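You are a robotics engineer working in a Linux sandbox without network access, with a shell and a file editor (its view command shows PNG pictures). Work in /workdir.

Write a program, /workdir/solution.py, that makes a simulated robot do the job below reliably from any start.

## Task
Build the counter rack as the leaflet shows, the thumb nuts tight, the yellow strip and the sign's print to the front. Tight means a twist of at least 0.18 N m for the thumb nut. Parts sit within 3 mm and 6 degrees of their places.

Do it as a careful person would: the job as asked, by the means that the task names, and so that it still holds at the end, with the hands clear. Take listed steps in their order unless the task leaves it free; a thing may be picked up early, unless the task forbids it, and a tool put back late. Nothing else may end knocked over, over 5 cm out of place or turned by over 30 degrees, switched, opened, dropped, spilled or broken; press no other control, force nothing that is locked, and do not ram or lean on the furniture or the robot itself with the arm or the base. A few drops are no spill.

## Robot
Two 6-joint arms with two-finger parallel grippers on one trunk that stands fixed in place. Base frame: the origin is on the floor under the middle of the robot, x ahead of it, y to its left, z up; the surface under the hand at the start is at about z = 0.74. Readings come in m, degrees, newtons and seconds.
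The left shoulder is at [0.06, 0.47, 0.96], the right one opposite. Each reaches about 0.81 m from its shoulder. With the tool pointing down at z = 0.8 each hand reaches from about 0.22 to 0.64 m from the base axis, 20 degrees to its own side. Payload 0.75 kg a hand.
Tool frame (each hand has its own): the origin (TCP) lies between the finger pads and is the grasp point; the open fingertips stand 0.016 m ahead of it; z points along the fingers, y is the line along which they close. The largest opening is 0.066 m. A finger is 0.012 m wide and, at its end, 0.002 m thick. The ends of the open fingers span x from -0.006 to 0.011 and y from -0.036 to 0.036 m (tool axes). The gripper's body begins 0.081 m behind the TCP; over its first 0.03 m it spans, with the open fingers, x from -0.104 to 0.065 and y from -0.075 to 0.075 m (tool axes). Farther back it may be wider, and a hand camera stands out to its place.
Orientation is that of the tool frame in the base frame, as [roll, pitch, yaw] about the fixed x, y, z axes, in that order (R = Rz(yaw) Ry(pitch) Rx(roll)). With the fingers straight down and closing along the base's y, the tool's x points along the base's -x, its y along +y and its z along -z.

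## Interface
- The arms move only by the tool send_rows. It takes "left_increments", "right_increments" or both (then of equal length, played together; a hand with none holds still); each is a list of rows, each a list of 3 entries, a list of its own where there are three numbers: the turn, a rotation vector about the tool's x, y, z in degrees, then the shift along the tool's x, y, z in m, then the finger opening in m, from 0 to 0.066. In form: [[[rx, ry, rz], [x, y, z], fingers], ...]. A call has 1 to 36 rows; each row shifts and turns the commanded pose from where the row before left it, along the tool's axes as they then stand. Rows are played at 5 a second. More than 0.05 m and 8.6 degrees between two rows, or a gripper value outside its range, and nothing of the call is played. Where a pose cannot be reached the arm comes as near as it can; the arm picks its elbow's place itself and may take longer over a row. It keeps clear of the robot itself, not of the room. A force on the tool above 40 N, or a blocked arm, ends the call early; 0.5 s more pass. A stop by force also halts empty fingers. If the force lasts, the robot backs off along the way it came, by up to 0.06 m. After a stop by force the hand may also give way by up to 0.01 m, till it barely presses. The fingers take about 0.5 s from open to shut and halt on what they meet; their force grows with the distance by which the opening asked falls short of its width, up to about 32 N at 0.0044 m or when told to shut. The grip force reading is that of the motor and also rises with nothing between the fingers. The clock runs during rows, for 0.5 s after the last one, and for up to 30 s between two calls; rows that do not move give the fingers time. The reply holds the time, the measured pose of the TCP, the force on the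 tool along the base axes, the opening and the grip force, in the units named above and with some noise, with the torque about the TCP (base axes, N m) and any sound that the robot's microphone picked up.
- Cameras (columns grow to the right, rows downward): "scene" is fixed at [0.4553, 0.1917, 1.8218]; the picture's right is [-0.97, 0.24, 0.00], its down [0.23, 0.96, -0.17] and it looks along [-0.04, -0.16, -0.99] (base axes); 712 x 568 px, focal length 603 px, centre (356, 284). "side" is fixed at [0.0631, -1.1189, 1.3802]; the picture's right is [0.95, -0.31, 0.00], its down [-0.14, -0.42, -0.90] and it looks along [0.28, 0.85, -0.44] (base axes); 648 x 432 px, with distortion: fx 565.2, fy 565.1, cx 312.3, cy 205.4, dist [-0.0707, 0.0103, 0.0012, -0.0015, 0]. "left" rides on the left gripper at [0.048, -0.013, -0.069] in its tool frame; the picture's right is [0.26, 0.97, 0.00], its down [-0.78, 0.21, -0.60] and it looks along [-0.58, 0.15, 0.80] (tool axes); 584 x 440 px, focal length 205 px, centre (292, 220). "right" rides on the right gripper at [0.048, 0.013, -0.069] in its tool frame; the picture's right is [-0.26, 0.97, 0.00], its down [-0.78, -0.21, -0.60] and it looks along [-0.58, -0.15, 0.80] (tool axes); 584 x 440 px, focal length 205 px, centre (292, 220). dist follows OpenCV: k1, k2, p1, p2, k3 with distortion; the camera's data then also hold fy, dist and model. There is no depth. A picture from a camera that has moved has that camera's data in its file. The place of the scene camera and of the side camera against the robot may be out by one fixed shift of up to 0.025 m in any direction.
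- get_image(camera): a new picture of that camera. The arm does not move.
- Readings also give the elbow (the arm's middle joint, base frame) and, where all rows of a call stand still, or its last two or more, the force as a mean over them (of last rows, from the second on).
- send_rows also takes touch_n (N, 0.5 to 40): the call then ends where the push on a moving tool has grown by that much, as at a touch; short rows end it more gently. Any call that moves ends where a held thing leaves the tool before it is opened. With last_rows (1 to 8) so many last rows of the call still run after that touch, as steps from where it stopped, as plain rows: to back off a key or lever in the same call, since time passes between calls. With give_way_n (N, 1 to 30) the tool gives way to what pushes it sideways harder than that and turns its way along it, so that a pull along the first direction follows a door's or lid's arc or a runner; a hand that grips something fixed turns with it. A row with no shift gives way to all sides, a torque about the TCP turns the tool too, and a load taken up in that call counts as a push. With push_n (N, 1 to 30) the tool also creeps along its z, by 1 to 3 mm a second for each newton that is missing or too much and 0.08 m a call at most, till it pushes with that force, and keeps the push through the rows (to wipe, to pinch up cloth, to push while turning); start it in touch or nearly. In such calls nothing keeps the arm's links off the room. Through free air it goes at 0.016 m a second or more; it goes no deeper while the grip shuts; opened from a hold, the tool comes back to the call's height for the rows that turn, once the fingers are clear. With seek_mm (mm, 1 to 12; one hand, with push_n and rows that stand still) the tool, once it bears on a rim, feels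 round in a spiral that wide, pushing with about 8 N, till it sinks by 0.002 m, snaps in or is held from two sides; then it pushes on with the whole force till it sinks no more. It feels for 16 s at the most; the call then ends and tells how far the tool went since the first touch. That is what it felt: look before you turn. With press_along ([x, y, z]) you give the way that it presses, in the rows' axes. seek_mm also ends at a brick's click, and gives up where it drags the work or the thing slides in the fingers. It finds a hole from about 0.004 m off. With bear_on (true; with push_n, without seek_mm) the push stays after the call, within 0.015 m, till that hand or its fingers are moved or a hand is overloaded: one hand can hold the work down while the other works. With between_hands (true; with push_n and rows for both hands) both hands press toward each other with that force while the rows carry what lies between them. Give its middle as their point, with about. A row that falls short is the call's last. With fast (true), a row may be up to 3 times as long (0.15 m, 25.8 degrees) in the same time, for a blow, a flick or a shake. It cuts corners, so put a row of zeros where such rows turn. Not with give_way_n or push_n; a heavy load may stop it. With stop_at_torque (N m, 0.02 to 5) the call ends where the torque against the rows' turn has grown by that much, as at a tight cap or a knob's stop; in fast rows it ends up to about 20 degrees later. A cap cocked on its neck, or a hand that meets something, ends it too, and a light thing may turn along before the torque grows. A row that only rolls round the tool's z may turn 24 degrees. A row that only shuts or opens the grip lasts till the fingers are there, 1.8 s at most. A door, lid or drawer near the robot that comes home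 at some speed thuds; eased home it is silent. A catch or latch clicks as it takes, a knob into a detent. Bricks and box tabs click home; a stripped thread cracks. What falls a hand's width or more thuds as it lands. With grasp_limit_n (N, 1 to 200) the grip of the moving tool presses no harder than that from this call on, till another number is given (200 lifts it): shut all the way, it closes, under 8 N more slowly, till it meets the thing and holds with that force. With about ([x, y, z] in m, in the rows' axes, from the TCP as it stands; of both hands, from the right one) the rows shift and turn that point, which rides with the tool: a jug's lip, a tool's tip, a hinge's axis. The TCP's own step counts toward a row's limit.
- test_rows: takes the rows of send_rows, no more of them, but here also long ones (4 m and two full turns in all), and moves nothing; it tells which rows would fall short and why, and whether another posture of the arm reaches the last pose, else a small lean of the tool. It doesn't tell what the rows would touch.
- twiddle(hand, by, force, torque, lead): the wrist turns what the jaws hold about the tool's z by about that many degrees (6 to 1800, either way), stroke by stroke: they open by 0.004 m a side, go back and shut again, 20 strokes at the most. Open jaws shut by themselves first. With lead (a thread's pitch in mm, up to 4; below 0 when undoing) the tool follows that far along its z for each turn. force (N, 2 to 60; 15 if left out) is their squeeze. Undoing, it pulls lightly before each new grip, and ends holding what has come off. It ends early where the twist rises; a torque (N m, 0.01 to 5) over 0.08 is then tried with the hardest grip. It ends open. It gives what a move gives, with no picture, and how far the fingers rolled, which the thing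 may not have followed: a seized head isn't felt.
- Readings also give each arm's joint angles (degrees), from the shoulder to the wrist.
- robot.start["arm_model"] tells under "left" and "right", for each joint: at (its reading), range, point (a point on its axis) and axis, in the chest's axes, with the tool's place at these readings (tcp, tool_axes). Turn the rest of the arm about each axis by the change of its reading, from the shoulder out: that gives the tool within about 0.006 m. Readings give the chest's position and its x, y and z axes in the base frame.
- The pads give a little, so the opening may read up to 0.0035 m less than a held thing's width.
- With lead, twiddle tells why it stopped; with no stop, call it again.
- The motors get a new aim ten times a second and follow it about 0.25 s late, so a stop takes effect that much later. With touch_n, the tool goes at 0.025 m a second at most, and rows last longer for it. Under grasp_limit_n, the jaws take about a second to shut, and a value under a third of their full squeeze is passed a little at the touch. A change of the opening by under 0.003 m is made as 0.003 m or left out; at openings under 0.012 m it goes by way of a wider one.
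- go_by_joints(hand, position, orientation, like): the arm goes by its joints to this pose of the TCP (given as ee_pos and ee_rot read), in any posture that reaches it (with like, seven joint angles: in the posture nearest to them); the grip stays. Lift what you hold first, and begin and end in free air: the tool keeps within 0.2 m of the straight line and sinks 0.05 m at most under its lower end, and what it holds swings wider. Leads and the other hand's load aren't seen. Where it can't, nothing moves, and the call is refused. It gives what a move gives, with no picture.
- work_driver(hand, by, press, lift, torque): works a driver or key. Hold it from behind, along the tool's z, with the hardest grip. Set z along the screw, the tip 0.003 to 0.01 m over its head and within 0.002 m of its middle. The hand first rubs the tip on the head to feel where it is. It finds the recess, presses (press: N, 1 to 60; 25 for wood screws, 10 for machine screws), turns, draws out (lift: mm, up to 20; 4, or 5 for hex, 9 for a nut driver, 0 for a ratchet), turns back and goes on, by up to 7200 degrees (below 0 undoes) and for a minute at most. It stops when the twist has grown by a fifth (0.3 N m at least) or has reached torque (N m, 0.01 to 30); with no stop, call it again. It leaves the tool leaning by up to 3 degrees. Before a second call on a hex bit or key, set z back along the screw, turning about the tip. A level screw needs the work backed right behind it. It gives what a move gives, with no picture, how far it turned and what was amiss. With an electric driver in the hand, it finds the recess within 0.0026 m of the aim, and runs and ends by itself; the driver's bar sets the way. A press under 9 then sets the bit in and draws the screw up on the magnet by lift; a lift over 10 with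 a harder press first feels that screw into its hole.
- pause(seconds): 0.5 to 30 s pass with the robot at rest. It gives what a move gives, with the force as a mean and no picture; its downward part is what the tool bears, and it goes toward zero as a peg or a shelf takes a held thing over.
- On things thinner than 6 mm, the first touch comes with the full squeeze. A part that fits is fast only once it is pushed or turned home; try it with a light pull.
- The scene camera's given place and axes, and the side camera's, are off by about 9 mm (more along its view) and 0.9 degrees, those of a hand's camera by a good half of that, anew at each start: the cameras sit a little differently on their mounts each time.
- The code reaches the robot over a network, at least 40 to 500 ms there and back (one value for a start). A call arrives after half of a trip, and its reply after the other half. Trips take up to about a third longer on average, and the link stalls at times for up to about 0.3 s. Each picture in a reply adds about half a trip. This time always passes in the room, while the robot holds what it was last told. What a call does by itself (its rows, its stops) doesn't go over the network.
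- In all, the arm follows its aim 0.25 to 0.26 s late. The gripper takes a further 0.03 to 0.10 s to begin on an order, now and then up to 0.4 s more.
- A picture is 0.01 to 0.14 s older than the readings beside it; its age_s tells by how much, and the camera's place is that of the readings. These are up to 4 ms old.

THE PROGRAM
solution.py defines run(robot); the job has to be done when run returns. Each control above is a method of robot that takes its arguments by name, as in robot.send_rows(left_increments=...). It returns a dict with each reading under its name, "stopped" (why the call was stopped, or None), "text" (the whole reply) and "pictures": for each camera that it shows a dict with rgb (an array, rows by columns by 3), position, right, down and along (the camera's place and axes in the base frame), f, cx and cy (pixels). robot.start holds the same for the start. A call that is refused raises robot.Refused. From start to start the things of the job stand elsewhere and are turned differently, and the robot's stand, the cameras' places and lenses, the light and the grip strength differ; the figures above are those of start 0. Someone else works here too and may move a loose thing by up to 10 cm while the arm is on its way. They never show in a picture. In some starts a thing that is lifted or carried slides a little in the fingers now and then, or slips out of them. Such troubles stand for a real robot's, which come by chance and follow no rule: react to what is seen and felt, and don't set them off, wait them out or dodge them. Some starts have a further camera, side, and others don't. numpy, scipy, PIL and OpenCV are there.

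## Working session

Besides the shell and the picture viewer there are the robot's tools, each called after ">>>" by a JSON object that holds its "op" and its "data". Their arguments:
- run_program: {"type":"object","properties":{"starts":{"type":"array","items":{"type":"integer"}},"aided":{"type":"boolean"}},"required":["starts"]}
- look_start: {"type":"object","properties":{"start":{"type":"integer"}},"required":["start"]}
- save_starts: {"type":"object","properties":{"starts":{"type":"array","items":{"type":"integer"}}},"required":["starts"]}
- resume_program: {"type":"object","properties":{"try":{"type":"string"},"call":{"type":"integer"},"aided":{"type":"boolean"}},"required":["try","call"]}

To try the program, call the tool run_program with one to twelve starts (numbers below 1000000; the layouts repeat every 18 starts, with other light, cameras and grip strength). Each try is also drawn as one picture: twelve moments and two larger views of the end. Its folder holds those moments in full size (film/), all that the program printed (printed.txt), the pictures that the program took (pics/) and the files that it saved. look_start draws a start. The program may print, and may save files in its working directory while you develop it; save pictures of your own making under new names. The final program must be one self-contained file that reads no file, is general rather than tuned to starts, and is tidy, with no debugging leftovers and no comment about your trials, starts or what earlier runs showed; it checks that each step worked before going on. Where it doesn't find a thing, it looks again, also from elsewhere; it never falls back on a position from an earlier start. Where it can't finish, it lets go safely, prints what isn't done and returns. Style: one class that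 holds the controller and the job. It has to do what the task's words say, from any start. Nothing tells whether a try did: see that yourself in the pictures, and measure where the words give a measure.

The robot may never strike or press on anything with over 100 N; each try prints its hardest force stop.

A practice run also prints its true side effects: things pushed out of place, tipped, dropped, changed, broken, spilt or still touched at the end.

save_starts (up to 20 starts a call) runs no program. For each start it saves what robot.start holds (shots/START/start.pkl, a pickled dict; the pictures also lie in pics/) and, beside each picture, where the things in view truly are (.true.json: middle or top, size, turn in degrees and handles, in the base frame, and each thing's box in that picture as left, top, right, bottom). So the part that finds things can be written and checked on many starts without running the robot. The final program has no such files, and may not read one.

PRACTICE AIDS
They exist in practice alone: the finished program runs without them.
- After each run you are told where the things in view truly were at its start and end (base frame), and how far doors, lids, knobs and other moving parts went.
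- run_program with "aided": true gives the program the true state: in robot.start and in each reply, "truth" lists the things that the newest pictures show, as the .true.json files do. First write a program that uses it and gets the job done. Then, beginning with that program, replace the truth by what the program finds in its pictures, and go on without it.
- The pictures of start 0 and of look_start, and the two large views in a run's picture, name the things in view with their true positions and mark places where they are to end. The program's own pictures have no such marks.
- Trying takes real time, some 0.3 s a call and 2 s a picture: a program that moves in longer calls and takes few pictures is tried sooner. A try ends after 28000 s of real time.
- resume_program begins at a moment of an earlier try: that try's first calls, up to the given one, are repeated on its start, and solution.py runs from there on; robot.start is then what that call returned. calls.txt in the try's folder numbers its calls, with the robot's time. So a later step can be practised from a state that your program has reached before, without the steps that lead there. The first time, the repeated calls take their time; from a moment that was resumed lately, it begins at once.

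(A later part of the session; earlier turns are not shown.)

```bash
cd /workdir/src; cat p5_control.py
```

```text
class RackBuilder:
    """Controls both arms, measures with the cameras and does the job."""

    def __init__(self, robot):
        self.robot = robot
        self.reading = robot.start
        self.arms = {}
        for hand in HANDS:
            self.arms[hand] = SimpleNamespace(grip=OPEN, offset=np.zeros(6), rated_mount=None, mount=None,
                                              held=None, hold=None)
            self.lose_aim(hand)
        self.scene_fix = self.table_edge = self.table_spots = self.watcher = self.watched = None
        self.reserved = []
        self.base, self.pan, self.leaflet, post_board, sign_board = self.parts = [
            make_part(kind, np.eye(4)) for kind in ("base", "pan", "leaflet", "post board", "sign board")]
        self.guard = make_part("guard", shift(0, STAND_Y, BOARD), sign_board)
        self.sign = make_part("sign", shift(0, HOLDER_Y, BOARD), sign_board)
        self.parts += [self.guard, self.sign] + [make_part("post", shift(x, y, BOARD), post_board) for x, y in CUPS]

    # ---------------------------------------------------------------- readings

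    def read_pose(self, hand):
        rotation = Rotation.from_euler("xyz", self.reading[hand + "_ee_rot"], degrees=True)
        return pose(self.reading[hand + "_ee_pos"], rotation.as_matrix())

    def read_joints(self, hand):
        return backward(hand, self.read_pose(hand))

    def joints(self, hand):
        return self.read_joints(hand) + self.arms[hand].offset

    def tool(self, hand):
        return forward(hand, self.joints(hand))

    def opening(self, hand):
        return self.reading[hand + "_opening"]

    # ---------------------------------------------------------------- moving

    def rows_to(self, hand, aim, pieces):
        """Rows that take the commanded pose to these joint aims, rounded as the robot rounds them."""
        arm, rows = self.arms[hand], []
        for left in range(pieces, 0, -1):
            step = to_twist(inverse(arm.command) @ forward(hand, aim)) / left
            turning, shifting = np.round(step[3:] / DEG, 2), np.round(step[:3], 4)
            rows.append([turning.tolist(), shifting.tolist(), arm.grip])
            arm.command = arm.command @ from_twist(np.r_[shifting, turning * DEG])
        arm.aim = np.array(aim)
        return rows

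    def rows_along(self, aims):
        """Rows that take one or both arms through lists of joint aims."""
        rows = {hand: [] for hand in aims}
        for targets in zip(*aims.values()):
            steps = np.array([to_twist(inverse(self.arms[hand].command) @ forward(hand, aim))
                              for hand, aim in zip(aims, targets)])
            pieces = 1 + int(max(norm(steps[:, :3]).max() / 0.049, norm(steps[:, 3:]).max() / (8.4 * DEG)))
            for hand, aim in zip(aims, targets):
                rows[hand] += self.rows_to(hand, aim, pieces)
        return rows

    def rows_still(self, hand, count, opening=None):
        """Rows that leave the arm at rest and may open or shut the fingers."""
        arm = self.arms[hand]
        arm.grip = arm.grip if opening is None else opening
        return [[[0, 0, 0], [0, 0, 0], arm.grip]] * count

    def rows_roll(self, hand, angle, step):
        """Rows that only roll the tool, in steps of at most this size."""
        arm, count = self.arms[hand], 1 + int(abs(angle) / step)
        degrees = round(float(angle / count / DEG), 2)
        rolled = np.eye(6)[5] * count * degrees * DEG
        arm.command, arm.aim, arm.goal = arm.command @ turn(2, rolled[5]), arm.aim + rolled, arm.goal + rolled
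        return [[[0, 0, degrees], [0, 0, 0], arm.grip]] * count

    def send(self, rows, **options):
        """Plays each hand's rows and tells whether they got to their end; a stop not asked for is a fault."""
        for first in range(0, max(map(len, rows.values())), 36):
            chunk, played = {hand + "_increments": part[first:first + 36] for hand, part in rows.items()}, False
            try:
                self.reading = self.robot.send_rows(**chunk, **options)
                stop = self.reading["stopped"] or ""
                played = not stop and not any("out of reach" in key for key in self.reading)
            finally:
                for hand in () if played else rows:
                    self.lose_aim(hand)
            if "left the tool" in stop:
                for hand in rows:
                    if hand + " hand" in stop or len(rows) == 1:
                        self.lose_part(hand)
            if stop and not ("stop_at_torque" in options and "torque" in stop):
                raise RuntimeError(stop)
            if not played:
                return False
        return True

    def play(self, aims, rest=0):
        return self.send({hand: rows + self.rows_still(hand, rest) for hand, rows in self.rows_along(aims).items()})

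    def lose_aim(self, hand):
        """After a call that left the commanded pose unknown, takes it to be where the arm rests."""
        arm = self.arms[hand]
        arm.goal, arm.way, arm.bias, arm.aim_known = self.joints(hand), np.zeros(6), np.zeros(6), False
        arm.aim = self.aim_for(hand, arm.goal)
        arm.command = forward(hand, arm.aim)

    def regain_aim(self, hand):
        """Lets the robot's own planner take up the aim, which makes the commanded pose known again."""
        arm = self.arms[hand]
        angles = Rotation.from_matrix(arm.command[:3, :3]).as_euler("xyz", degrees=True)
        self.reading = self.robot.go_by_joints(hand=hand, position=arm.command[:3, 3].tolist(),
                                               orientation=angles.tolist())
        arm.aim_known = not self.reading["stopped"]

    def aim_for(self, hand, q):
        arm = self.arms[hand]
        return q - arm.offset + lag(q, arm.way) + arm.bias

    def aims_along(self, paths, speed):
        """Aims for paths of true joint angles, easing in and out and leading each joint by its friction."""
        effort = 1e-9
        for hand, path in paths.items():
            tools = [forward(hand, q) for q in path]
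            steps = np.array([to_twist(inverse(a) @ b) for a, b in zip(tools, tools[1:])])
            effort = np.maximum(effort, np.maximum(norm(steps[:, :3]) / (0.2 * speed), norm(steps[:, 3:]) / (8 * DEG)))
        done = np.r_[0, np.cumsum(effort)]
        count = int(done[-1]) + 3
        pace = np.minimum(1, np.minimum(np.arange(1, count + 1) / 2, np.arange(count, 0, -1) / 3))
        aims = {hand: [] for hand in paths}
        for hand, path in paths.items():
            arm = self.arms[hand]
            for mark in np.cumsum(pace) / pace.sum() * done[-1]:
                q = np.array([np.interp(mark, done, column) for column in np.transpose(path)])
                arm.way = np.clip(arm.way + (q - arm.goal) / (0.06 * DEG), -1, 1)
                arm.goal = q
                aims[hand].append(self.aim_for(hand, q))
        return aims

    def follow(self, paths, speed=0.2, rest=1):
        return self.play(self.aims_along(paths, speed), rest)

    def planned(self, hand):
        """The pose that the tool was last sent to."""
        return forward(hand, self.arms[hand].goal)

    def straight(self, hand, goal):
        start = self.planned(hand)
        count = 2 + int(norm(to_twist(inverse(start) @ goal) * [1, 1, 1, 0.15, 0.15, 0.15]) / 0.01)
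        return [backward(hand, blend(start, goal, share)) for share in np.linspace(0, 1, count)]

    def move(self, hand, goal, speed=0.08, rest=1):
        return self.follow({hand: self.straight(hand, goal)}, speed, rest)

    def rise(self, hand, height, speed=0.08):
        self.move(hand, self.raised(hand, self.planned(hand), self.planned(hand)[2, 3] + height), speed)

    def settle(self, hand, goal, point=PINCH, across=0.7 * MM, angle=0.8 * DEG):
        """Brings a point of the tool frame to where the goal has it.

        The joints stick, so small nudges don't work. The arm backs off upwards and comes again with
        every joint turning, which repeats well, and takes the last miss into account.
        """
        arm, q = self.arms[hand], backward(hand, goal)
        weights = 1 / np.array([across, across, 2 * MM, angle, angle, angle])
        rates = jacobian(hand, q, apply(goal, point)) * weights[:, None]
        run = q - backward(hand, self.raised(hand, goal, goal[2, 3] + 0.008))
        limit = (3 if arm.held else 1.2) * DEG

        def miss(target):
            tool = self.tool(hand)
            return np.r_[apply(target, point) - apply(tool, point), to_twist(target @ inverse(tool))[3:]] * weights

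        for attempt in range(6):
            error = miss(goal)
            if max(norm(error[:2]), abs(error[2]), norm(error[3:])) < 1 + 0.15 * attempt:
                if norm(q - arm.goal) > 1e-6:
                    arm.bias, arm.goal = arm.bias + arm.goal - q, q
                return True
            way = np.where(np.abs(run) > 0.1 * DEG, np.sign(run), np.where(arm.way < 0, -1, 1))
            step = np.linalg.solve(rates.T @ rates + np.eye(6) / DEG ** 2, rates.T @ miss(self.planned(hand)))
            arm.bias = np.clip(arm.bias + (0.9 if attempt < 2 else 0.6) * step * (arm.way == way), -limit, limit)
            start = q - way * np.maximum(np.abs(run), 0.45 * DEG)
            aims = [aim for leg in ([arm.goal, start], [start, q]) for aim in self.aims_along({hand: leg}, 0.03)[hand]]
            if not self.play({hand: aims}, rest=2):
                break
        return False

    def pressing_aim(self, hand, force):
        """The aim that leads the joints by as much as makes the tool press with this force."""
        arm = self.arms[hand]
        lead = jacobian(hand, arm.goal, self.planned(hand)[:3, 3])[:3].T @ force / STIFFNESS
        return arm.goal - arm.offset + lag(arm.goal, np.clip(lead / (0.3 * DEG), -1, 1)) + arm.bias + lead

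    def relax(self, hand):
        """Takes the aim back to where the arm stands, so that it presses no more."""
        arm = self.arms[hand]
        arm.goal, arm.way = self.joints(hand), np.zeros(6)
        self.play({hand: np.linspace(arm.aim, self.aim_for(hand, arm.goal), 4)[1:]})

    def set_grip(self, hand, opening):
        self.send({hand: self.rows_still(hand, 2, opening)})

    # ---------------------------------------------------------------- keeping clear

    def others(self, hand, ignore):
        """The solids of the trunk, of all parts but these and of the hands but this one."""
        for holder, arm in self.arms.items():
            if arm.held:
                arm.held.place = self.tool(holder) @ arm.hold
        hands = [other for other in HANDS if other != hand and other not in ignore]
        return (TRUNK_SOLIDS + solids_of(without(self.parts, ignore)) + self.reserved
                + [solid for other in hands for solid in arm_solids(other, self.tool(other))])

    def clearances(self, hand, tools, opening, ignore=(), loaded=True):
        """How far the hand, with what it holds, is from everything else at each of these poses."""
        arm, points = self.arms[hand], hand_points(opening)
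        if arm.held and loaded:
            points = np.vstack([points, apply(arm.hold, arm.held.points)])
        swept = np.vstack([part for tool in tools for part in (apply(tool, points), forearm_points(hand, tool))])
        gaps = distances(swept, TABLE_SOLIDS + self.others(hand, [arm.held, *ignore]), 0.05).reshape(len(tools), -1)
        return (gaps - np.r_[0.04 * np.clip(-points[:, 2], 0, 0.1), np.zeros(len(FOREARM_POINTS))]).min(1)

    def raised(self, hand, tool, height):
        """The pose lifted to a height and drawn towards the shoulder as far as the reach demands."""
        lifted = shift(z=max(0, height - tool[2, 3])) @ tool
        wrist = to_wrist(hand, lifted)
        reach = max(REACH - 0.01, norm(to_wrist(hand, tool)))
        excess = norm(wrist[:2]) - np.sqrt(max(reach ** 2 - wrist[2] ** 2, 0.01))
        return shift(*(-max(excess, 0) * unit(wrist[:2]))) @ lifted

    def route(self, hand, start, goal, height):
        up, down = ([backward(hand, self.raised(hand, tool, z))
                     for z in np.linspace(tool[2, 3], height, 1 + max(0, int((height - tool[2, 3]) / 0.01)))]
                    for tool in (start, goal))
        count = 2 + int(np.abs(up[-1] - down[-1]).max() / (3 * DEG))
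        return up + list(np.linspace(up[-1], down[-1], count)) + down[::-1]

    def best_route(self, hand, goal, opening):
        """The lowest route that keeps clear of everything known, and by how much it falls short of that."""
        start, routes = self.planned(hand), []
        for height in np.r_[0, np.arange(min(start[2, 3], goal[2, 3]) + 0.02, 1.12, 0.02)]:
            path = self.route(hand, start, goal, height)
            tools = np.array([forward(hand, q) for q in path])
            gaps = self.clearances(hand, tools, opening)
            # Near its ends a route may pass closer to things, as far as the ends themselves do.
            needed = np.min([max(gaps[end], 0) - 3 * MM + 0.4 * norm(tools[:, :2, 3] - tools[end, :2, 3])
                             + 0.04 * norm(tools[:, :3, 0] - tools[end, :3, 0]) for end in (0, -1)], 0)
            needed[:4] = np.minimum(needed[:4], gaps[0] - 3 * MM)
            routes.append(((np.minimum(needed, 0.025) - gaps).max(), path))
            if routes[-1][0] <= 0:
                break
        return min(routes, key=lambda route: route[0])

    def travel(self, hand, goal, grip=None, rest=2, other_stays=False):
        """Goes to a pose through free air; the other hand makes way if need be, unless it has to stay."""
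        arm, opening = self.arms[hand], max(self.opening(hand), grip or 0)
        lack, path = self.best_route(hand, goal, opening)
        if lack > 0 and not other_stays and self.park(OTHER[hand], other_stays=True):
            lack, path = self.best_route(hand, goal, opening)
        if lack > 0.012:
            raise RuntimeError("the %s hand has no clear way" % hand)
        if not arm.aim_known:
            self.regain_aim(hand)
        if not arm.held:
            arm.bias = np.zeros(6)
        arm.grip = arm.grip if grip is None else grip
        if not self.follow({hand: path}, rest=rest):
            raise RuntimeError("the %s arm fell short on its way" % hand)

    def park(self, hand, other_stays=False):
        """Takes a hand out to its side; tells whether it had to move."""
        aside = pointing(hand, (0.3, 0.68 * SIDE[hand], 1.05), np.pi)
        away = norm(aside[:3, 3] - self.tool(hand)[:3, 3]) > 0.04
        if away:
            self.travel(hand, aside, rest=0, other_stays=other_stays)
        return away

    def make_room(self, hand, spot):
        """Parks the other hand if it is near a spot where this one is to work."""
        if norm((self.tool(OTHER[hand])[:3, 3] - spot)[:2]) < 0.36:
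            self.park(OTHER[hand])

    # ---------------------------------------------------------------- seeing

    def picture(self, camera):
        return self.robot.get_image(camera=camera)["pictures"][camera]

    def look(self, hand, doubt=(1.5, 0.3)):
        """A view from a hand's camera, with the camera and the tool at their true poses within a doubt."""
        arm, picture = self.arms[hand], self.picture(hand)
        if arm.rated_mount is None:
            arm.mount = arm.rated_mount = inverse(self.read_pose(hand)) @ camera_pose(picture)
        joints = backward(hand, camera_pose(picture) @ inverse(arm.rated_mount))
        tool = forward(hand, joints + arm.offset)
        view = make_view(picture, tool @ arm.mount)
        view.hand, view.joints, view.tool, view.opening, view.doubt = hand, joints, tool, self.opening(hand), doubt
        mask_fingers(view, tool, view.opening)
        return view

    def vantage(self, hand, points, span, yaw=0, lean=0, ignore=(), aside=0, around=()):
        """A clear pose from which the hand's camera sees all the points, with what is around them in its picture.

        It comes as near as it can to this distance, heading (from the shoulder's side) and lean, in degrees.
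        """
        points = np.reshape(points, (-1, 3))
        framed = np.vstack([points, np.reshape(around, (-1, 3))])
        centre, screens = framed.mean(0), self.others(hand, ignore)
        inward = heading(SHOULDER[hand] - centre) + aside * DEG
        options = grid((0, 0.03, 0.06, 0.1), (0, 30, -30, 60, -60, 90, -90, 180), np.arange(0, 80, 8),
                       (0, 20, -20, 40, -40, 65, -65))
        costs = np.abs(options - [0, 0, lean, 0]) @ [30, 1 / 40, 1 / 12, 1 / 45]
        for farther, spin, tilt, swing in options[np.argsort(costs, kind="stable")]:
            spot = LENS + (span + farther) * np.array([-0.16, 0, 1])
            tool = (pose(centre) @ turn(2, inward + swing * DEG) @ turn(1, tilt * DEG)
                    @ turn(2, (yaw + spin - swing) * DEG) @ turn(0, np.pi) @ pose(-spot))
            x, y, z = (apply(inverse(tool), framed) - LENS).T
            if ((x < 0.14 * z) & (x > -0.5 * z) & (np.abs(y) < 0.6 * z)).all() and reachable(hand, tool, REACH - 0.012):
                eye = apply(tool, LENS)
                covered = hidden(points + 0.016 * unit(eye - points), eye, screens).any()
                if not covered and self.clearances(hand, [tool], OPEN, [h for h in ignore if h in HANDS]) > 0.025:
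                    return tool
        raise RuntimeError("the %s hand can't get a view" % hand)

    def find_mount(self, hand, views):
        """Finds from the fingers' outline how the camera sits on the hand."""
        arm = self.arms[hand]
        for view in views:
            view.camera, view.free, view.slopes = arm.rated_mount, np.ones_like(view.free), {}
        outline, basis = (lambda eye: finger_outline(views[0].opening)), spread(np.eye(4), arm.rated_mount, 5, 0.35)
        start = seek(views, outline, np.eye(4), basis, scales=(10, 7, 5, 3, 2, 1.5))
        found = fit(views, outline, np.eye(4), basis, start=start)
        if found.share < 0.6:
            raise RuntimeError("the %s fingers aren't seen" % hand)
        arm.mount = inverse(found.place) @ arm.rated_mount
        arm.fingers = (arm.mount, found.information / len(views))

    def solve_offsets(self, base, sightings):
        """Fits joint offsets, camera mounts and the base's place to views of the base; gives the misfits."""
        def root(information, floor):
            return np.linalg.inv(np.linalg.cholesky(np.linalg.inv(information + np.eye(6)) + floor @ floor.T))

        def unpack(x):
            for i, hand in enumerate(HANDS):
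                arm = self.arms[hand]
                arm.offset = x[12 * i:12 * i + 6]
                if arm.rated_mount is not None:
                    arm.mount = arm.rated_mount @ from_twist(x[12 * i + 6:12 * i + 12])
            base.place = shift(*x[24:27]) @ first @ turn(2, x[27])

        def residuals(x):
            unpack(x)
            terms = [weight @ to_twist(inverse(seen) @ inverse(forward(hand, q + self.arms[hand].offset)
                                                               @ self.arms[hand].mount) @ base.place)
                     for (hand, q, seen, _), weight in zip(sightings, weights)]
            terms += [weight @ to_twist(self.arms[hand].fingers[0] @ inverse(self.arms[hand].mount))
                      for hand, weight in finger_weights.items()]
            return np.r_[np.ravel(terms), x / scale]

        first = level(base.place, TABLE)
        scale = np.r_[np.tile(np.r_[[1.5 * DEG] * 6, [5 * MM] * 3, [0.35 * DEG] * 3], 2), 0.02, 0.02, 0.001, 0.1]
        weights = [root(information, spread(seen, np.eye(4), 0.5, 0.1)) for _, _, seen, information in sightings]
        finger_weights = {hand: root(self.arms[hand].fingers[1], spread(np.eye(4), np.eye(4), 0.3, 0.15))
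                          for hand in {sighting[0] for sighting in sightings}}
        solution = least_squares(residuals, np.zeros(28), x_scale=scale, loss="soft_l1", f_scale=2)
        return norm(residuals(solution.x)[:6 * len(sightings)].reshape(-1, 6))

    def calibrate(self, base):
        """Views the base from several sides with each hand to learn where the hands truly are."""
        sightings = []
        for hand in HANDS:
            for k, (roll, span, tilt) in enumerate(((0, 0.27, 0), (70, 0.22, 0), (140, 0.25, 16), (-90, 0.24, 8))):
                self.travel(hand, self.vantage(hand, base.place[:3, 3], span, SIDE[hand] * roll, tilt, [base]), OPEN)
                view = self.look(hand)
                if k == 0:
                    self.find_mount(hand, [view])
                    view.camera, view.slopes = view.tool @ self.arms[hand].mount, {}
                    mask_fingers(view, view.tool, view.opening)
                doubt = (10, 2.2) if k == 0 else (5, 1.2)
                basis = np.hstack([spread(base.place, view.camera, *doubt),
                                   spread(base.place, base.place, (doubt[0], doubt[0], 0), (0, 0, doubt[1]))])
                found = locate([view], base.outline, base.place, basis, self.others(hand, [base]))
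                if found.share > 0.45 and found.count > 80:
                    sightings.append((hand, view.joints, inverse(view.camera) @ found.place, found.information))
                    self.solve_offsets(base, sightings)
                    self.arms[hand].goal = self.joints(hand)
            self.park(hand)
            if sum(sighting[0] == hand for sighting in sightings) < 3:
                raise RuntimeError("the %s hand doesn't see the base" % hand)
```

```bash
cd /workdir/src; cat p6_survey.py p7_hands.py
```

```text
    # ---------------------------------------------------------------- finding things

    def of_kind(self, kind):
        return [part for part in self.parts if part.kind == kind]

    def with_load(self, part):
        return [part] + [other for other in self.parts if other.carrier is part]

    def shift_parts(self, parts, change):
        for part in parts:
            part.place = change @ part.place

    def find(self, parts, view, doubt, swivel, guess=None):
        """Fits resting parts as one to a view; they may be this far (mm, degrees) from where they are expected."""
        guess = parts[0].place if guess is None else guess
        basis = spread(guess, pose(guess[:3, 3]), (doubt, doubt, 1.5), (0.2, 0.2, swivel))
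        if parts[0].kind in FLAT:
            basis = combined(basis, spread(guess, view.camera, *view.doubt))
        found = locate([view], joined(parts), guess, basis, self.others(view.hand, parts))
        found.seen = found.count >= 15 and found.share >= 0.45
        if not found.seen:
            found.place, found.doubt = guess, basis
        found.change = found.place @ inverse(parts[0].place)
        return found

    def sight(self, parts, view, doubt, swivel):
        """Measures resting parts and takes along what they carry or are fitted to."""
        found, main = self.find(parts, view, doubt, swivel), parts[0]
        self.shift_parts(self.with_load(self.base if main is self.pan and main.fitted else main), found.change)
        return found

    def overhead(self):
        picture = self.picture("scene")
        fix, doubt = (np.eye(4), (12, 0.3)) if self.scene_fix is None else (self.scene_fix, (3, 0.3))
        view = make_view(picture, fix @ camera_pose(picture))
        view.hand, view.doubt = None, doubt
        return view

    def overviews(self):
        """Views of the table: from the scene camera, and then, if more are wanted, from each hand."""
        for hand in HANDS:
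            self.park(hand)
        yield self.overhead()
        for hand in HANDS[::-1]:
            for side in (0.3, 0.05):
                if self.arms[hand].held is None:
                    self.travel(hand, pointing(hand, (0.36, side * SIDE[hand], 1.06), 0, 20 * DEG)
                                @ turn(2, -SIDE[hand] * np.pi / 4), OPEN)
                    yield self.look(hand)
            self.park(hand)

    def search_flat(self, part, view, taken):
        """The best fit of a flat thing with its load to the rectangles in a view that are like it."""
        top = self.pan if part is self.base and self.pan.fitted else part
        contrast, step, edge = FLAT[top.kind]
        plan, half = make_plan(view, TABLE + top.place[2, 3] - part.place[2, 3] + edge), part.solids[0].half[:2]
        fits = []
        while len(fits) < 6 and not any(found.share > 0.66 for found in fits):
            place = best_rectangle(plan, contrast, step, half, taken)
            taken = taken + footprint(place, half)
            fits += [self.find(self.with_load(part), view, 5, 2, guess) for guess in (place, place @ turn(2, np.pi))]
        return fits

    def spot_flats(self, parts, view):
        """Looks for flat things where they were, and else all over the view; gives those that aren't found."""
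        fits = [[self.find(self.with_load(part), view, 6, 2)] if part.place[2, 3] > TABLE / 2 else [] for part in parts]
        taken, missing = footprint(self.leaflet.place @ shift(y=0.15), (0.21, 0.15)), []
        for part, options in sorted(zip(parts, fits), key=lambda pair: not any(found.share > 0.66 for found in pair[1])):
            if not any(found.share > 0.66 for found in options):
                options += self.search_flat(part, view, taken)
            best = max(options, key=lambda found: found.merit)
            if best.share < 0.55:
                missing.append(part)
                continue
            self.shift_parts(self.with_load(part), level(best.place, TABLE) @ inverse(part.place))
            part.examined, taken = False, taken + footprint(part.place, part.solids[0].half)
        return missing

    def floor_at(self, view, pixel, above):
        """The spot on the table or on a flat thing that has something this far above it at a pixel."""
        spots = [on_plane(view, pixel, TABLE + above) - above * UP]
        for part in self.parts:
            if part.kind in FLAT:
                plate = part.solids[0].half
                spot = on_plane(view, pixel, part.place[2, 3] + 2 * plate[2] + above) - above * UP
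                if (np.abs(apply(inverse(part.place), spot)) < plate)[:2].all():
                    spots.append(spot)
        return max(spots, key=lambda spot: spot[2])

    def spot_nuts(self, view):
        """Takes red patches of a nut's size that nothing known accounts for to be the missing nuts."""
        eye = view.camera[:3, 3]
        for area, pixel in red_spots(view):
            spot = self.floor_at(view, pixel, NECK_HEIGHT)
            middle = spot + NECK_HEIGHT * UP
            size = np.sqrt(area) * norm(middle - eye) / view.focal
            known = solids_of(self.of_kind("nut") + [self.sign, self.leaflet])
            if (len(self.of_kind("nut")) < 4 and 0.015 < size < 0.05 and reachable_spot(spot)
                    and not hidden((middle + 0.02 * unit(middle - eye))[None], eye, known, 6 * MM)[0]):
                self.parts.append(make_part("nut", pose(spot)))

    def survey(self):
        """Finds the flat things with their loads, and the nuts that aren't known."""
        missing = [part for part in self.parts if part.kind in FLAT and not part.fitted
                   and all(arm.held is not part for arm in self.arms.values())]
        self.parts = [part for part in self.parts if part.kind != "nut" or part.examined or part.carrier]
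        for view in self.overviews():
            if view.hand is None:
                plan = make_plan(view, TABLE)
                self.leaflet.place, self.table_edge = leaflet_place(plan), table_edge(plan)
                self.table_spots = table_spots(plan)
            missing = self.spot_flats(missing, view)
            self.spot_nuts(view)
            if not missing and len(self.of_kind("nut")) == 4:
                break
        if missing:
            raise RuntimeError("the %s isn't found" % missing[0].kind)

    def get_bearings(self):
        """Surveys the table, calibrates the hands on the base, and the scene camera after them."""
        self.scene_fix = None
        self.survey()
        surveyed, rest = self.base.place, without(self.parts, [self.base])
        self.calibrate(self.base)
        found = self.find([self.base], self.overhead(), 3, 1, surveyed)
        if not found.seen:
            raise RuntimeError("the base has been moved")
        self.scene_fix = inverse(found.change)
        self.shift_parts(rest, self.base.place @ inverse(surveyed))
        self.survey()

    def nearer_hand(self, part):
        return min(HANDS, key=lambda hand: norm(part.place[:3, 3] - SHOULDER[hand]))

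    def close_look(self, part, span, lean, aside=0):
        """A view of a part from the hand that is nearer to it."""
        hand, middle = self.nearer_hand(part), apply(part.place, part.points.mean(0))
        self.make_room(hand, middle)
        self.travel(hand, self.vantage(hand, middle, span, 0, lean, self.with_load(part), aside), OPEN)
        return self.look(hand)

    def examine(self, part):
        """Takes a close look at a flat thing or the sign, to measure it and to tell its front from its rear."""
        if part.examined:
            return
        parts, view = self.with_load(part), self.close_look(part, 0.22, 32)
        found = max((self.find(parts, view, 6, 2, part.place @ turn(2, yaw)) for yaw in (0, np.pi)),
                    key=lambda option: option.merit)
        if not found.seen:
            raise RuntimeError("the %s isn't where it was" % part.kind)
        self.shift_parts(parts, found.change)
        part.examined = True

    def examine_nut(self, nut):
        """Looks at a nut from above and from the side to learn how it lies."""
        if nut.examined:
            return
        views = [self.close_look(nut, 0.15, 8), self.close_look(nut, 0.15, 40, 50)]
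        middle, options = apply(nut.place, (0, 0, NUT_HEIGHT / 2)), []
        spot = self.floor_at(views[0], project(views[0], middle), NUT_HEIGHT / 2)
        for guess in resting_poses(spot, NUT_RADIUS, NUT_HEIGHT):
            centre = pose(apply(guess, (0, 0, NUT_HEIGHT / 2)))
            turns = (8, 8, 12) if abs(guess[2, 2]) < 0.5 else (0.5, 0.5, 0)
            fits = [locate([view], nut.outline, guess, spread(guess, centre, (5, 5, 2.5), turns),
                           self.others(view.hand, [nut])) for view in views]
            axes = [found.place[:3, 2] for found in fits]
            options.append((sum(found.share for found in fits) - angle_between(*axes) - 0.1 * (turns[0] > 1),
                            blend(fits[0].place, fits[1].place, 0.5)))
        score, place = max(options, key=lambda option: option[0])
        if score < 0.9:
            self.parts = without(self.parts, [nut])
            raise RuntimeError("a nut isn't where it was")
        nut.place, nut.examined = place, True

    # ---------------------------------------------------------------- handling

    def stance(self, hand, places, grip, opening, rise, ignore, limit=np.inf):
        """Of the places that a part may have, the best one for this grip, with its cost.

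        The hand has to be clear of other things there and able to rise.
        """
        tools, best = places @ grip, (limit, None)
        leans = np.arccos(np.clip(-tools[:, 2, 2], -1, 1)) / (30 * DEG) + 4 * np.abs(tools[:, 2, 1])
        for index in np.argsort(leans, kind="stable"):
            if leans[index] >= min(best[0], 2.4):
                break
            q = backward(hand, tools[index])
            cost = leans[index] + 0.3 * (q[5] / np.pi) ** 2 + 0.3 * q[3] ** 2
            lifted = [shift(z=z) @ tools[index] for z in (0, rise / 2, rise)]
            if cost < best[0] and all(reachable(hand, tool) for tool in lifted):
                lifted += [self.raised(hand, tools[index], tools[index][2, 3] + z) for z in (0.06, 0.12)]
                gaps = self.clearances(hand, lifted, opening, [OTHER[hand], *ignore], loaded=False)
                cost += 30 * np.maximum(0, 0.015 - gaps).sum()
                if gaps.min() > 2 * MM and cost < best[0]:
                    best = cost, places[index]
        return best if best[1] is not None else (np.inf, None)

    def choose_grip(self, hands, part, seats, rise, grips=None):
        """The hand and the grip that suit both the part's place and one of the seats, or None."""
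        style, best = STYLES[part.kind], SimpleNamespace(cost=np.inf, hand=None)
        takes = (flat_side_up(part.place) if style.spins is ROUND else part.place) @ style.takes
        if not seats:
            return None
        puts = np.concatenate([seat @ style.spins for seat in seats])
        options = [(cost, np.arccos(np.clip(-(takes @ grip)[:, 2, 2].min(), -1, 1)) / (30 * DEG),
                    np.arccos(np.clip(-(puts @ grip)[:, 2, 2].min(), -1, 1)) / (30 * DEG), grip)
                   for cost, grip in grips or style.grips]
        for cost, least_take, least_put, grip in sorted(options, key=lambda option: sum(option[:3])):
            for hand in hands:
                if cost + least_take + least_put >= best.cost or max(least_take, least_put) > 2.4:
                    break
                taking, take = self.stance(hand, takes, grip, style.opening, style.lift, [part],
                                           best.cost - cost - least_put)
                if take is not None:
                    putting, put = self.stance(hand, puts, grip, style.opening, rise, [part], best.cost - cost - taking)
                    if put is not None:
                        best = SimpleNamespace(cost=cost + taking + putting, hand=hand, grip=grip, seat=put,
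                                               take=inverse(part.place) @ take)
        return best if best.hand else None

    def close_in(self, hand, tool, height):
        """Settles at a height above a pose and comes straight down to it."""
        self.move(hand, shift(z=height) @ tool)
        self.settle(hand, shift(z=height) @ tool, across=MM)
        self.move(hand, tool, 0.04)

    def reach_for(self, hand, part, grip):
        """Brings the open fingers round a part, after a look at it from just above."""
        style, tool = STYLES[part.kind], part.place @ grip
        self.make_room(hand, tool[:3, 3])
        self.travel(hand, self.raised(hand, tool, tool[2, 3] + style.hover), style.opening)
        found = self.find([part], self.look(hand), 3.5, 0 if style.spins is ROUND and part.place[2, 2] > 0.9 else 2)
        if not found.seen:
            self.forget(part)
            raise RuntimeError("the %s isn't where it was" % part.kind)
        part.place = found.place
        self.close_in(hand, part.place @ grip, 0.012)

    def check_grip(self, hand, part):
        if not 0.45 < self.opening(hand) / STYLES[part.kind].width < 1 + 0.005 / STYLES[part.kind].width:
            self.arms[hand].held = None
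            self.forget(part)
            raise RuntimeError("the fingers don't hold the %s" % part.kind)

    def pick(self, part, choice):
        """Takes a part with the chosen grip, lifts it and checks how it sits in the fingers."""
        hand, arm = choice.hand, self.arms[choice.hand]
        self.reach_for(hand, part, choice.take @ choice.grip)
        local = inverse(self.tool(hand)) @ part.place @ choice.take
        self.set_grip(hand, 0)
        self.check_grip(hand, part)
        arm.held, arm.hold = part, shift(y=-apply(local, apply(choice.grip, PINCH))[1]) @ local
        part.carrier = None
        self.rise(hand, STYLES[part.kind].lift, 0.05)
        self.check_grip(hand, part)
        self.check_hold(hand, self.look(hand), 1.5)

    def forget(self, part):
        """Notes that a part, and what it stood on, have to be looked for."""
        part.examined = (part.carrier or part).examined = False
        if part.kind == "nut":
            self.parts = without(self.parts, [part])

    def lose_part(self, hand):
        part, self.arms[hand].held = self.arms[hand].held, None
        if part is not None:
            self.forget(part)

    def check_hold(self, hand, view, wide=1.0):
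        """Measures with the hand's own camera how the held part sits in the fingers; gives the doubt left."""
        arm, fits = self.arms[hand], []
        guess = view.tool @ arm.hold
        basis = spread(guess, view.tool @ pose(PINCH), *STYLES[arm.held.kind].play)
        for scale in (wide, 4):
            fits.append(locate([view], arm.held.outline, guess, scale * basis, self.others(hand, [arm.held])))
            if fits[-1].share > 0.55:
                break
        found = max(fits, key=lambda option: option.merit - option.strain)
        if found.count < 15 or found.share < 0.4:
            return 2 * basis
        arm.hold = inverse(view.tool) @ found.place
        return found.doubt

    def post_watcher(self, hand, rack, seat):
        """Brings the other hand to where its camera sees the held part go onto its seat, if there is such a place."""
        arm, self.watcher, self.watched = self.arms[hand], OTHER[hand], None
        entry, feet = STYLES[arm.held.kind].entry, STYLES[arm.held.kind].feet
        marks = np.vstack([apply(seat, feet + (entry + z) * UP) for z in (0.004, arm.held.points[:, 2].max() / 2)])
        around = apply(rack[0].place, [(*socket, PLATE) for socket in SOCKETS] if len(rack) > 1 else PLATE * UP)
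        self.reserved = [solid for z in (0, entry + 0.04)
                         for solid in arm_solids(hand, shift(z=z) @ seat @ inverse(arm.hold))]
        try:
            goal = self.vantage(self.watcher, marks, 0.27 if len(rack) > 1 else 0.2, 0, 40, [arm.held, hand], 0, around)
        except RuntimeError:
            return
        finally:
            self.reserved = []
        self.travel(self.watcher, goal, OPEN)
        self.watched = self.find(rack, self.look(self.watcher, (5, 1.2)), 4, 1.5)
        if not self.watched.seen:
            raise RuntimeError("the rack isn't where it was")

    def watch(self, rack, part, doubt):
        """Measures with the watching hand's camera where a part is against the rack; gives its twist, or None."""
        view = self.look(self.watcher, (0.3, 0.1))
        reference = self.find(rack, view, 1, 0.3, self.watched.place)
        if reference.seen:
            self.watched = reference
        elif reference.count > 150 * reference.share:
            raise RuntimeError("the rack isn't where it was")
        guess, screens = reference.change @ part.place, moved(reference.change, self.others(view.hand, [part]))
        found = locate([view], part.outline, guess, doubt, screens)
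        return to_twist(inverse(guess) @ found.place) if found.count >= 15 and found.share >= 0.4 else None

    def measure(self, hand, rack, doubt):
        """Updates how the held part sits in the fingers and where the rack is, from one or both cameras."""
        arm, view = self.arms[hand], self.look(hand)
        own = self.check_hold(hand, view)
        found, part = self.sight(rack, view, doubt, doubt / 4), arm.held
        part.place = self.tool(hand) @ arm.hold
        if self.watched is not None:
            own = combined(own, spread(part.place, part.place, 0.4, 0.4))
            both = combined(own, adjoint(part.place, found.place) @ found.doubt, spread(part.place, part.place, 0.5, 0.1))
            twist = self.watch(rack, part, both)
            if twist is not None:
                seen_at = part.place @ from_twist(twist)
                arm.hold = arm.hold @ from_twist(own @ own.T @ np.linalg.solve(both @ both.T, twist))
                part.place = self.tool(hand) @ arm.hold
                self.shift_parts(self.with_load(self.base), part.place @ inverse(seen_at))
                return
        if not found.seen:
            raise RuntimeError("the %s can't be seen against the rack" % part.kind)

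    def miss(self, part, seat):
        """How far a part's feet are beside and above their places, and how far it is tilted."""
        feet, local = STYLES[part.kind].feet, inverse(seat) @ part.place
        offsets = apply(local, feet) - feet
        return norm(offsets[:, :2]).max(), offsets[:, 2].max(), tilt_of(local)

    def insert(self, hand, rack, local):
        """Lowers the held part onto its seat, which is given in the frame of the rack's first part.

        If the part stays up on a rim, it is lifted and tried a little to one side.
        """
        arm, part = self.arms[hand], self.arms[hand].held
        style = STYLES[part.kind]

        def over(seat, height):
            return shift(z=style.entry + height) @ rack[0].place @ seat @ inverse(arm.hold)

        high = self.raised(hand, over(local, 0.01), over(local, 0.03)[2, 3])
        self.travel(hand, high, other_stays=self.watched is not None)
        for aside in SEARCH:
            seat = shift(*aside) @ local
            self.measure(hand, rack, 1.5 if any(aside) else 4)
            for _ in range(4):
                self.move(hand, over(seat, 0.005), 0.05)
                self.settle(hand, over(seat, 0.005), arm.hold[:3, 3], angle=0.5 * DEG)
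                self.measure(hand, rack, 1)
                beside, _, tilt = self.miss(part, rack[0].place @ seat)
                if beside < 1.1 * MM and tilt < 1.5 * DEG:
                    break
            start = self.planned(hand)
            for depth in sorted({min(0.014, style.entry + 0.007), style.entry + 0.007}):
                self.move(hand, shift(z=-depth) @ start, 0.03, rest=2)
                if self.tool(hand)[2, 3] > start[2, 3] - depth + 0.005:
                    break
            self.measure(hand, rack, 1)
            _, above, tilt = self.miss(part, rack[0].place @ seat)
            if above < min(2.5 * MM, style.entry / 2) and tilt < (5 if part.kind == "nut" else 2.5) * DEG:
                return
            self.move(hand, self.raised(hand, start, start[2, 3] + 0.008), 0.05)
        raise RuntimeError("the %s doesn't go into its place" % part.kind)

    def let_go(self, hand, rise=0.05):
        arm = self.arms[hand]
        self.relax(hand)
        part, arm.held = arm.held, None
        part.place = self.tool(hand) @ arm.hold
        self.set_grip(hand, STYLES[part.kind].opening)
        if rise:
            self.rise(hand, rise)

    def set_down(self, hand, seat):
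        """Puts the held part down on a flat spot."""
        arm, part = self.arms[hand], self.arms[hand].held
        tool = seat @ inverse(arm.hold)
        self.make_room(hand, seat[:3, 3])
        self.travel(hand, self.raised(hand, tool, tool[2, 3] + 0.03))
        self.check_hold(hand, self.look(hand))
        self.move(hand, shift(z=0.012) @ seat @ inverse(arm.hold))
        self.move(hand, shift(z=-0.005) @ seat @ inverse(arm.hold), 0.03, rest=2)
        self.let_go(hand)
        part.place, part.examined = seat, False

    def free_spots(self, part, room):
        """Spots on the table and in the fitted pan with this much room round them."""
        spots = self.table_spots[distances(self.table_spots, footprints(without(self.parts, [part])), 1) > room]
        if self.pan.fitted and room < 0.05:
            inside = apply(self.pan.place, grid((-0.04, -0.02, 0, 0.02, 0.04), (-0.05, -0.02), [PAN_FLOOR]))
            nuts = solids_of(without(self.of_kind("nut"), [part]))
            spots = np.vstack([inside[distances(inside, nuts, 1) > 0.035], spots])
        return spots
```

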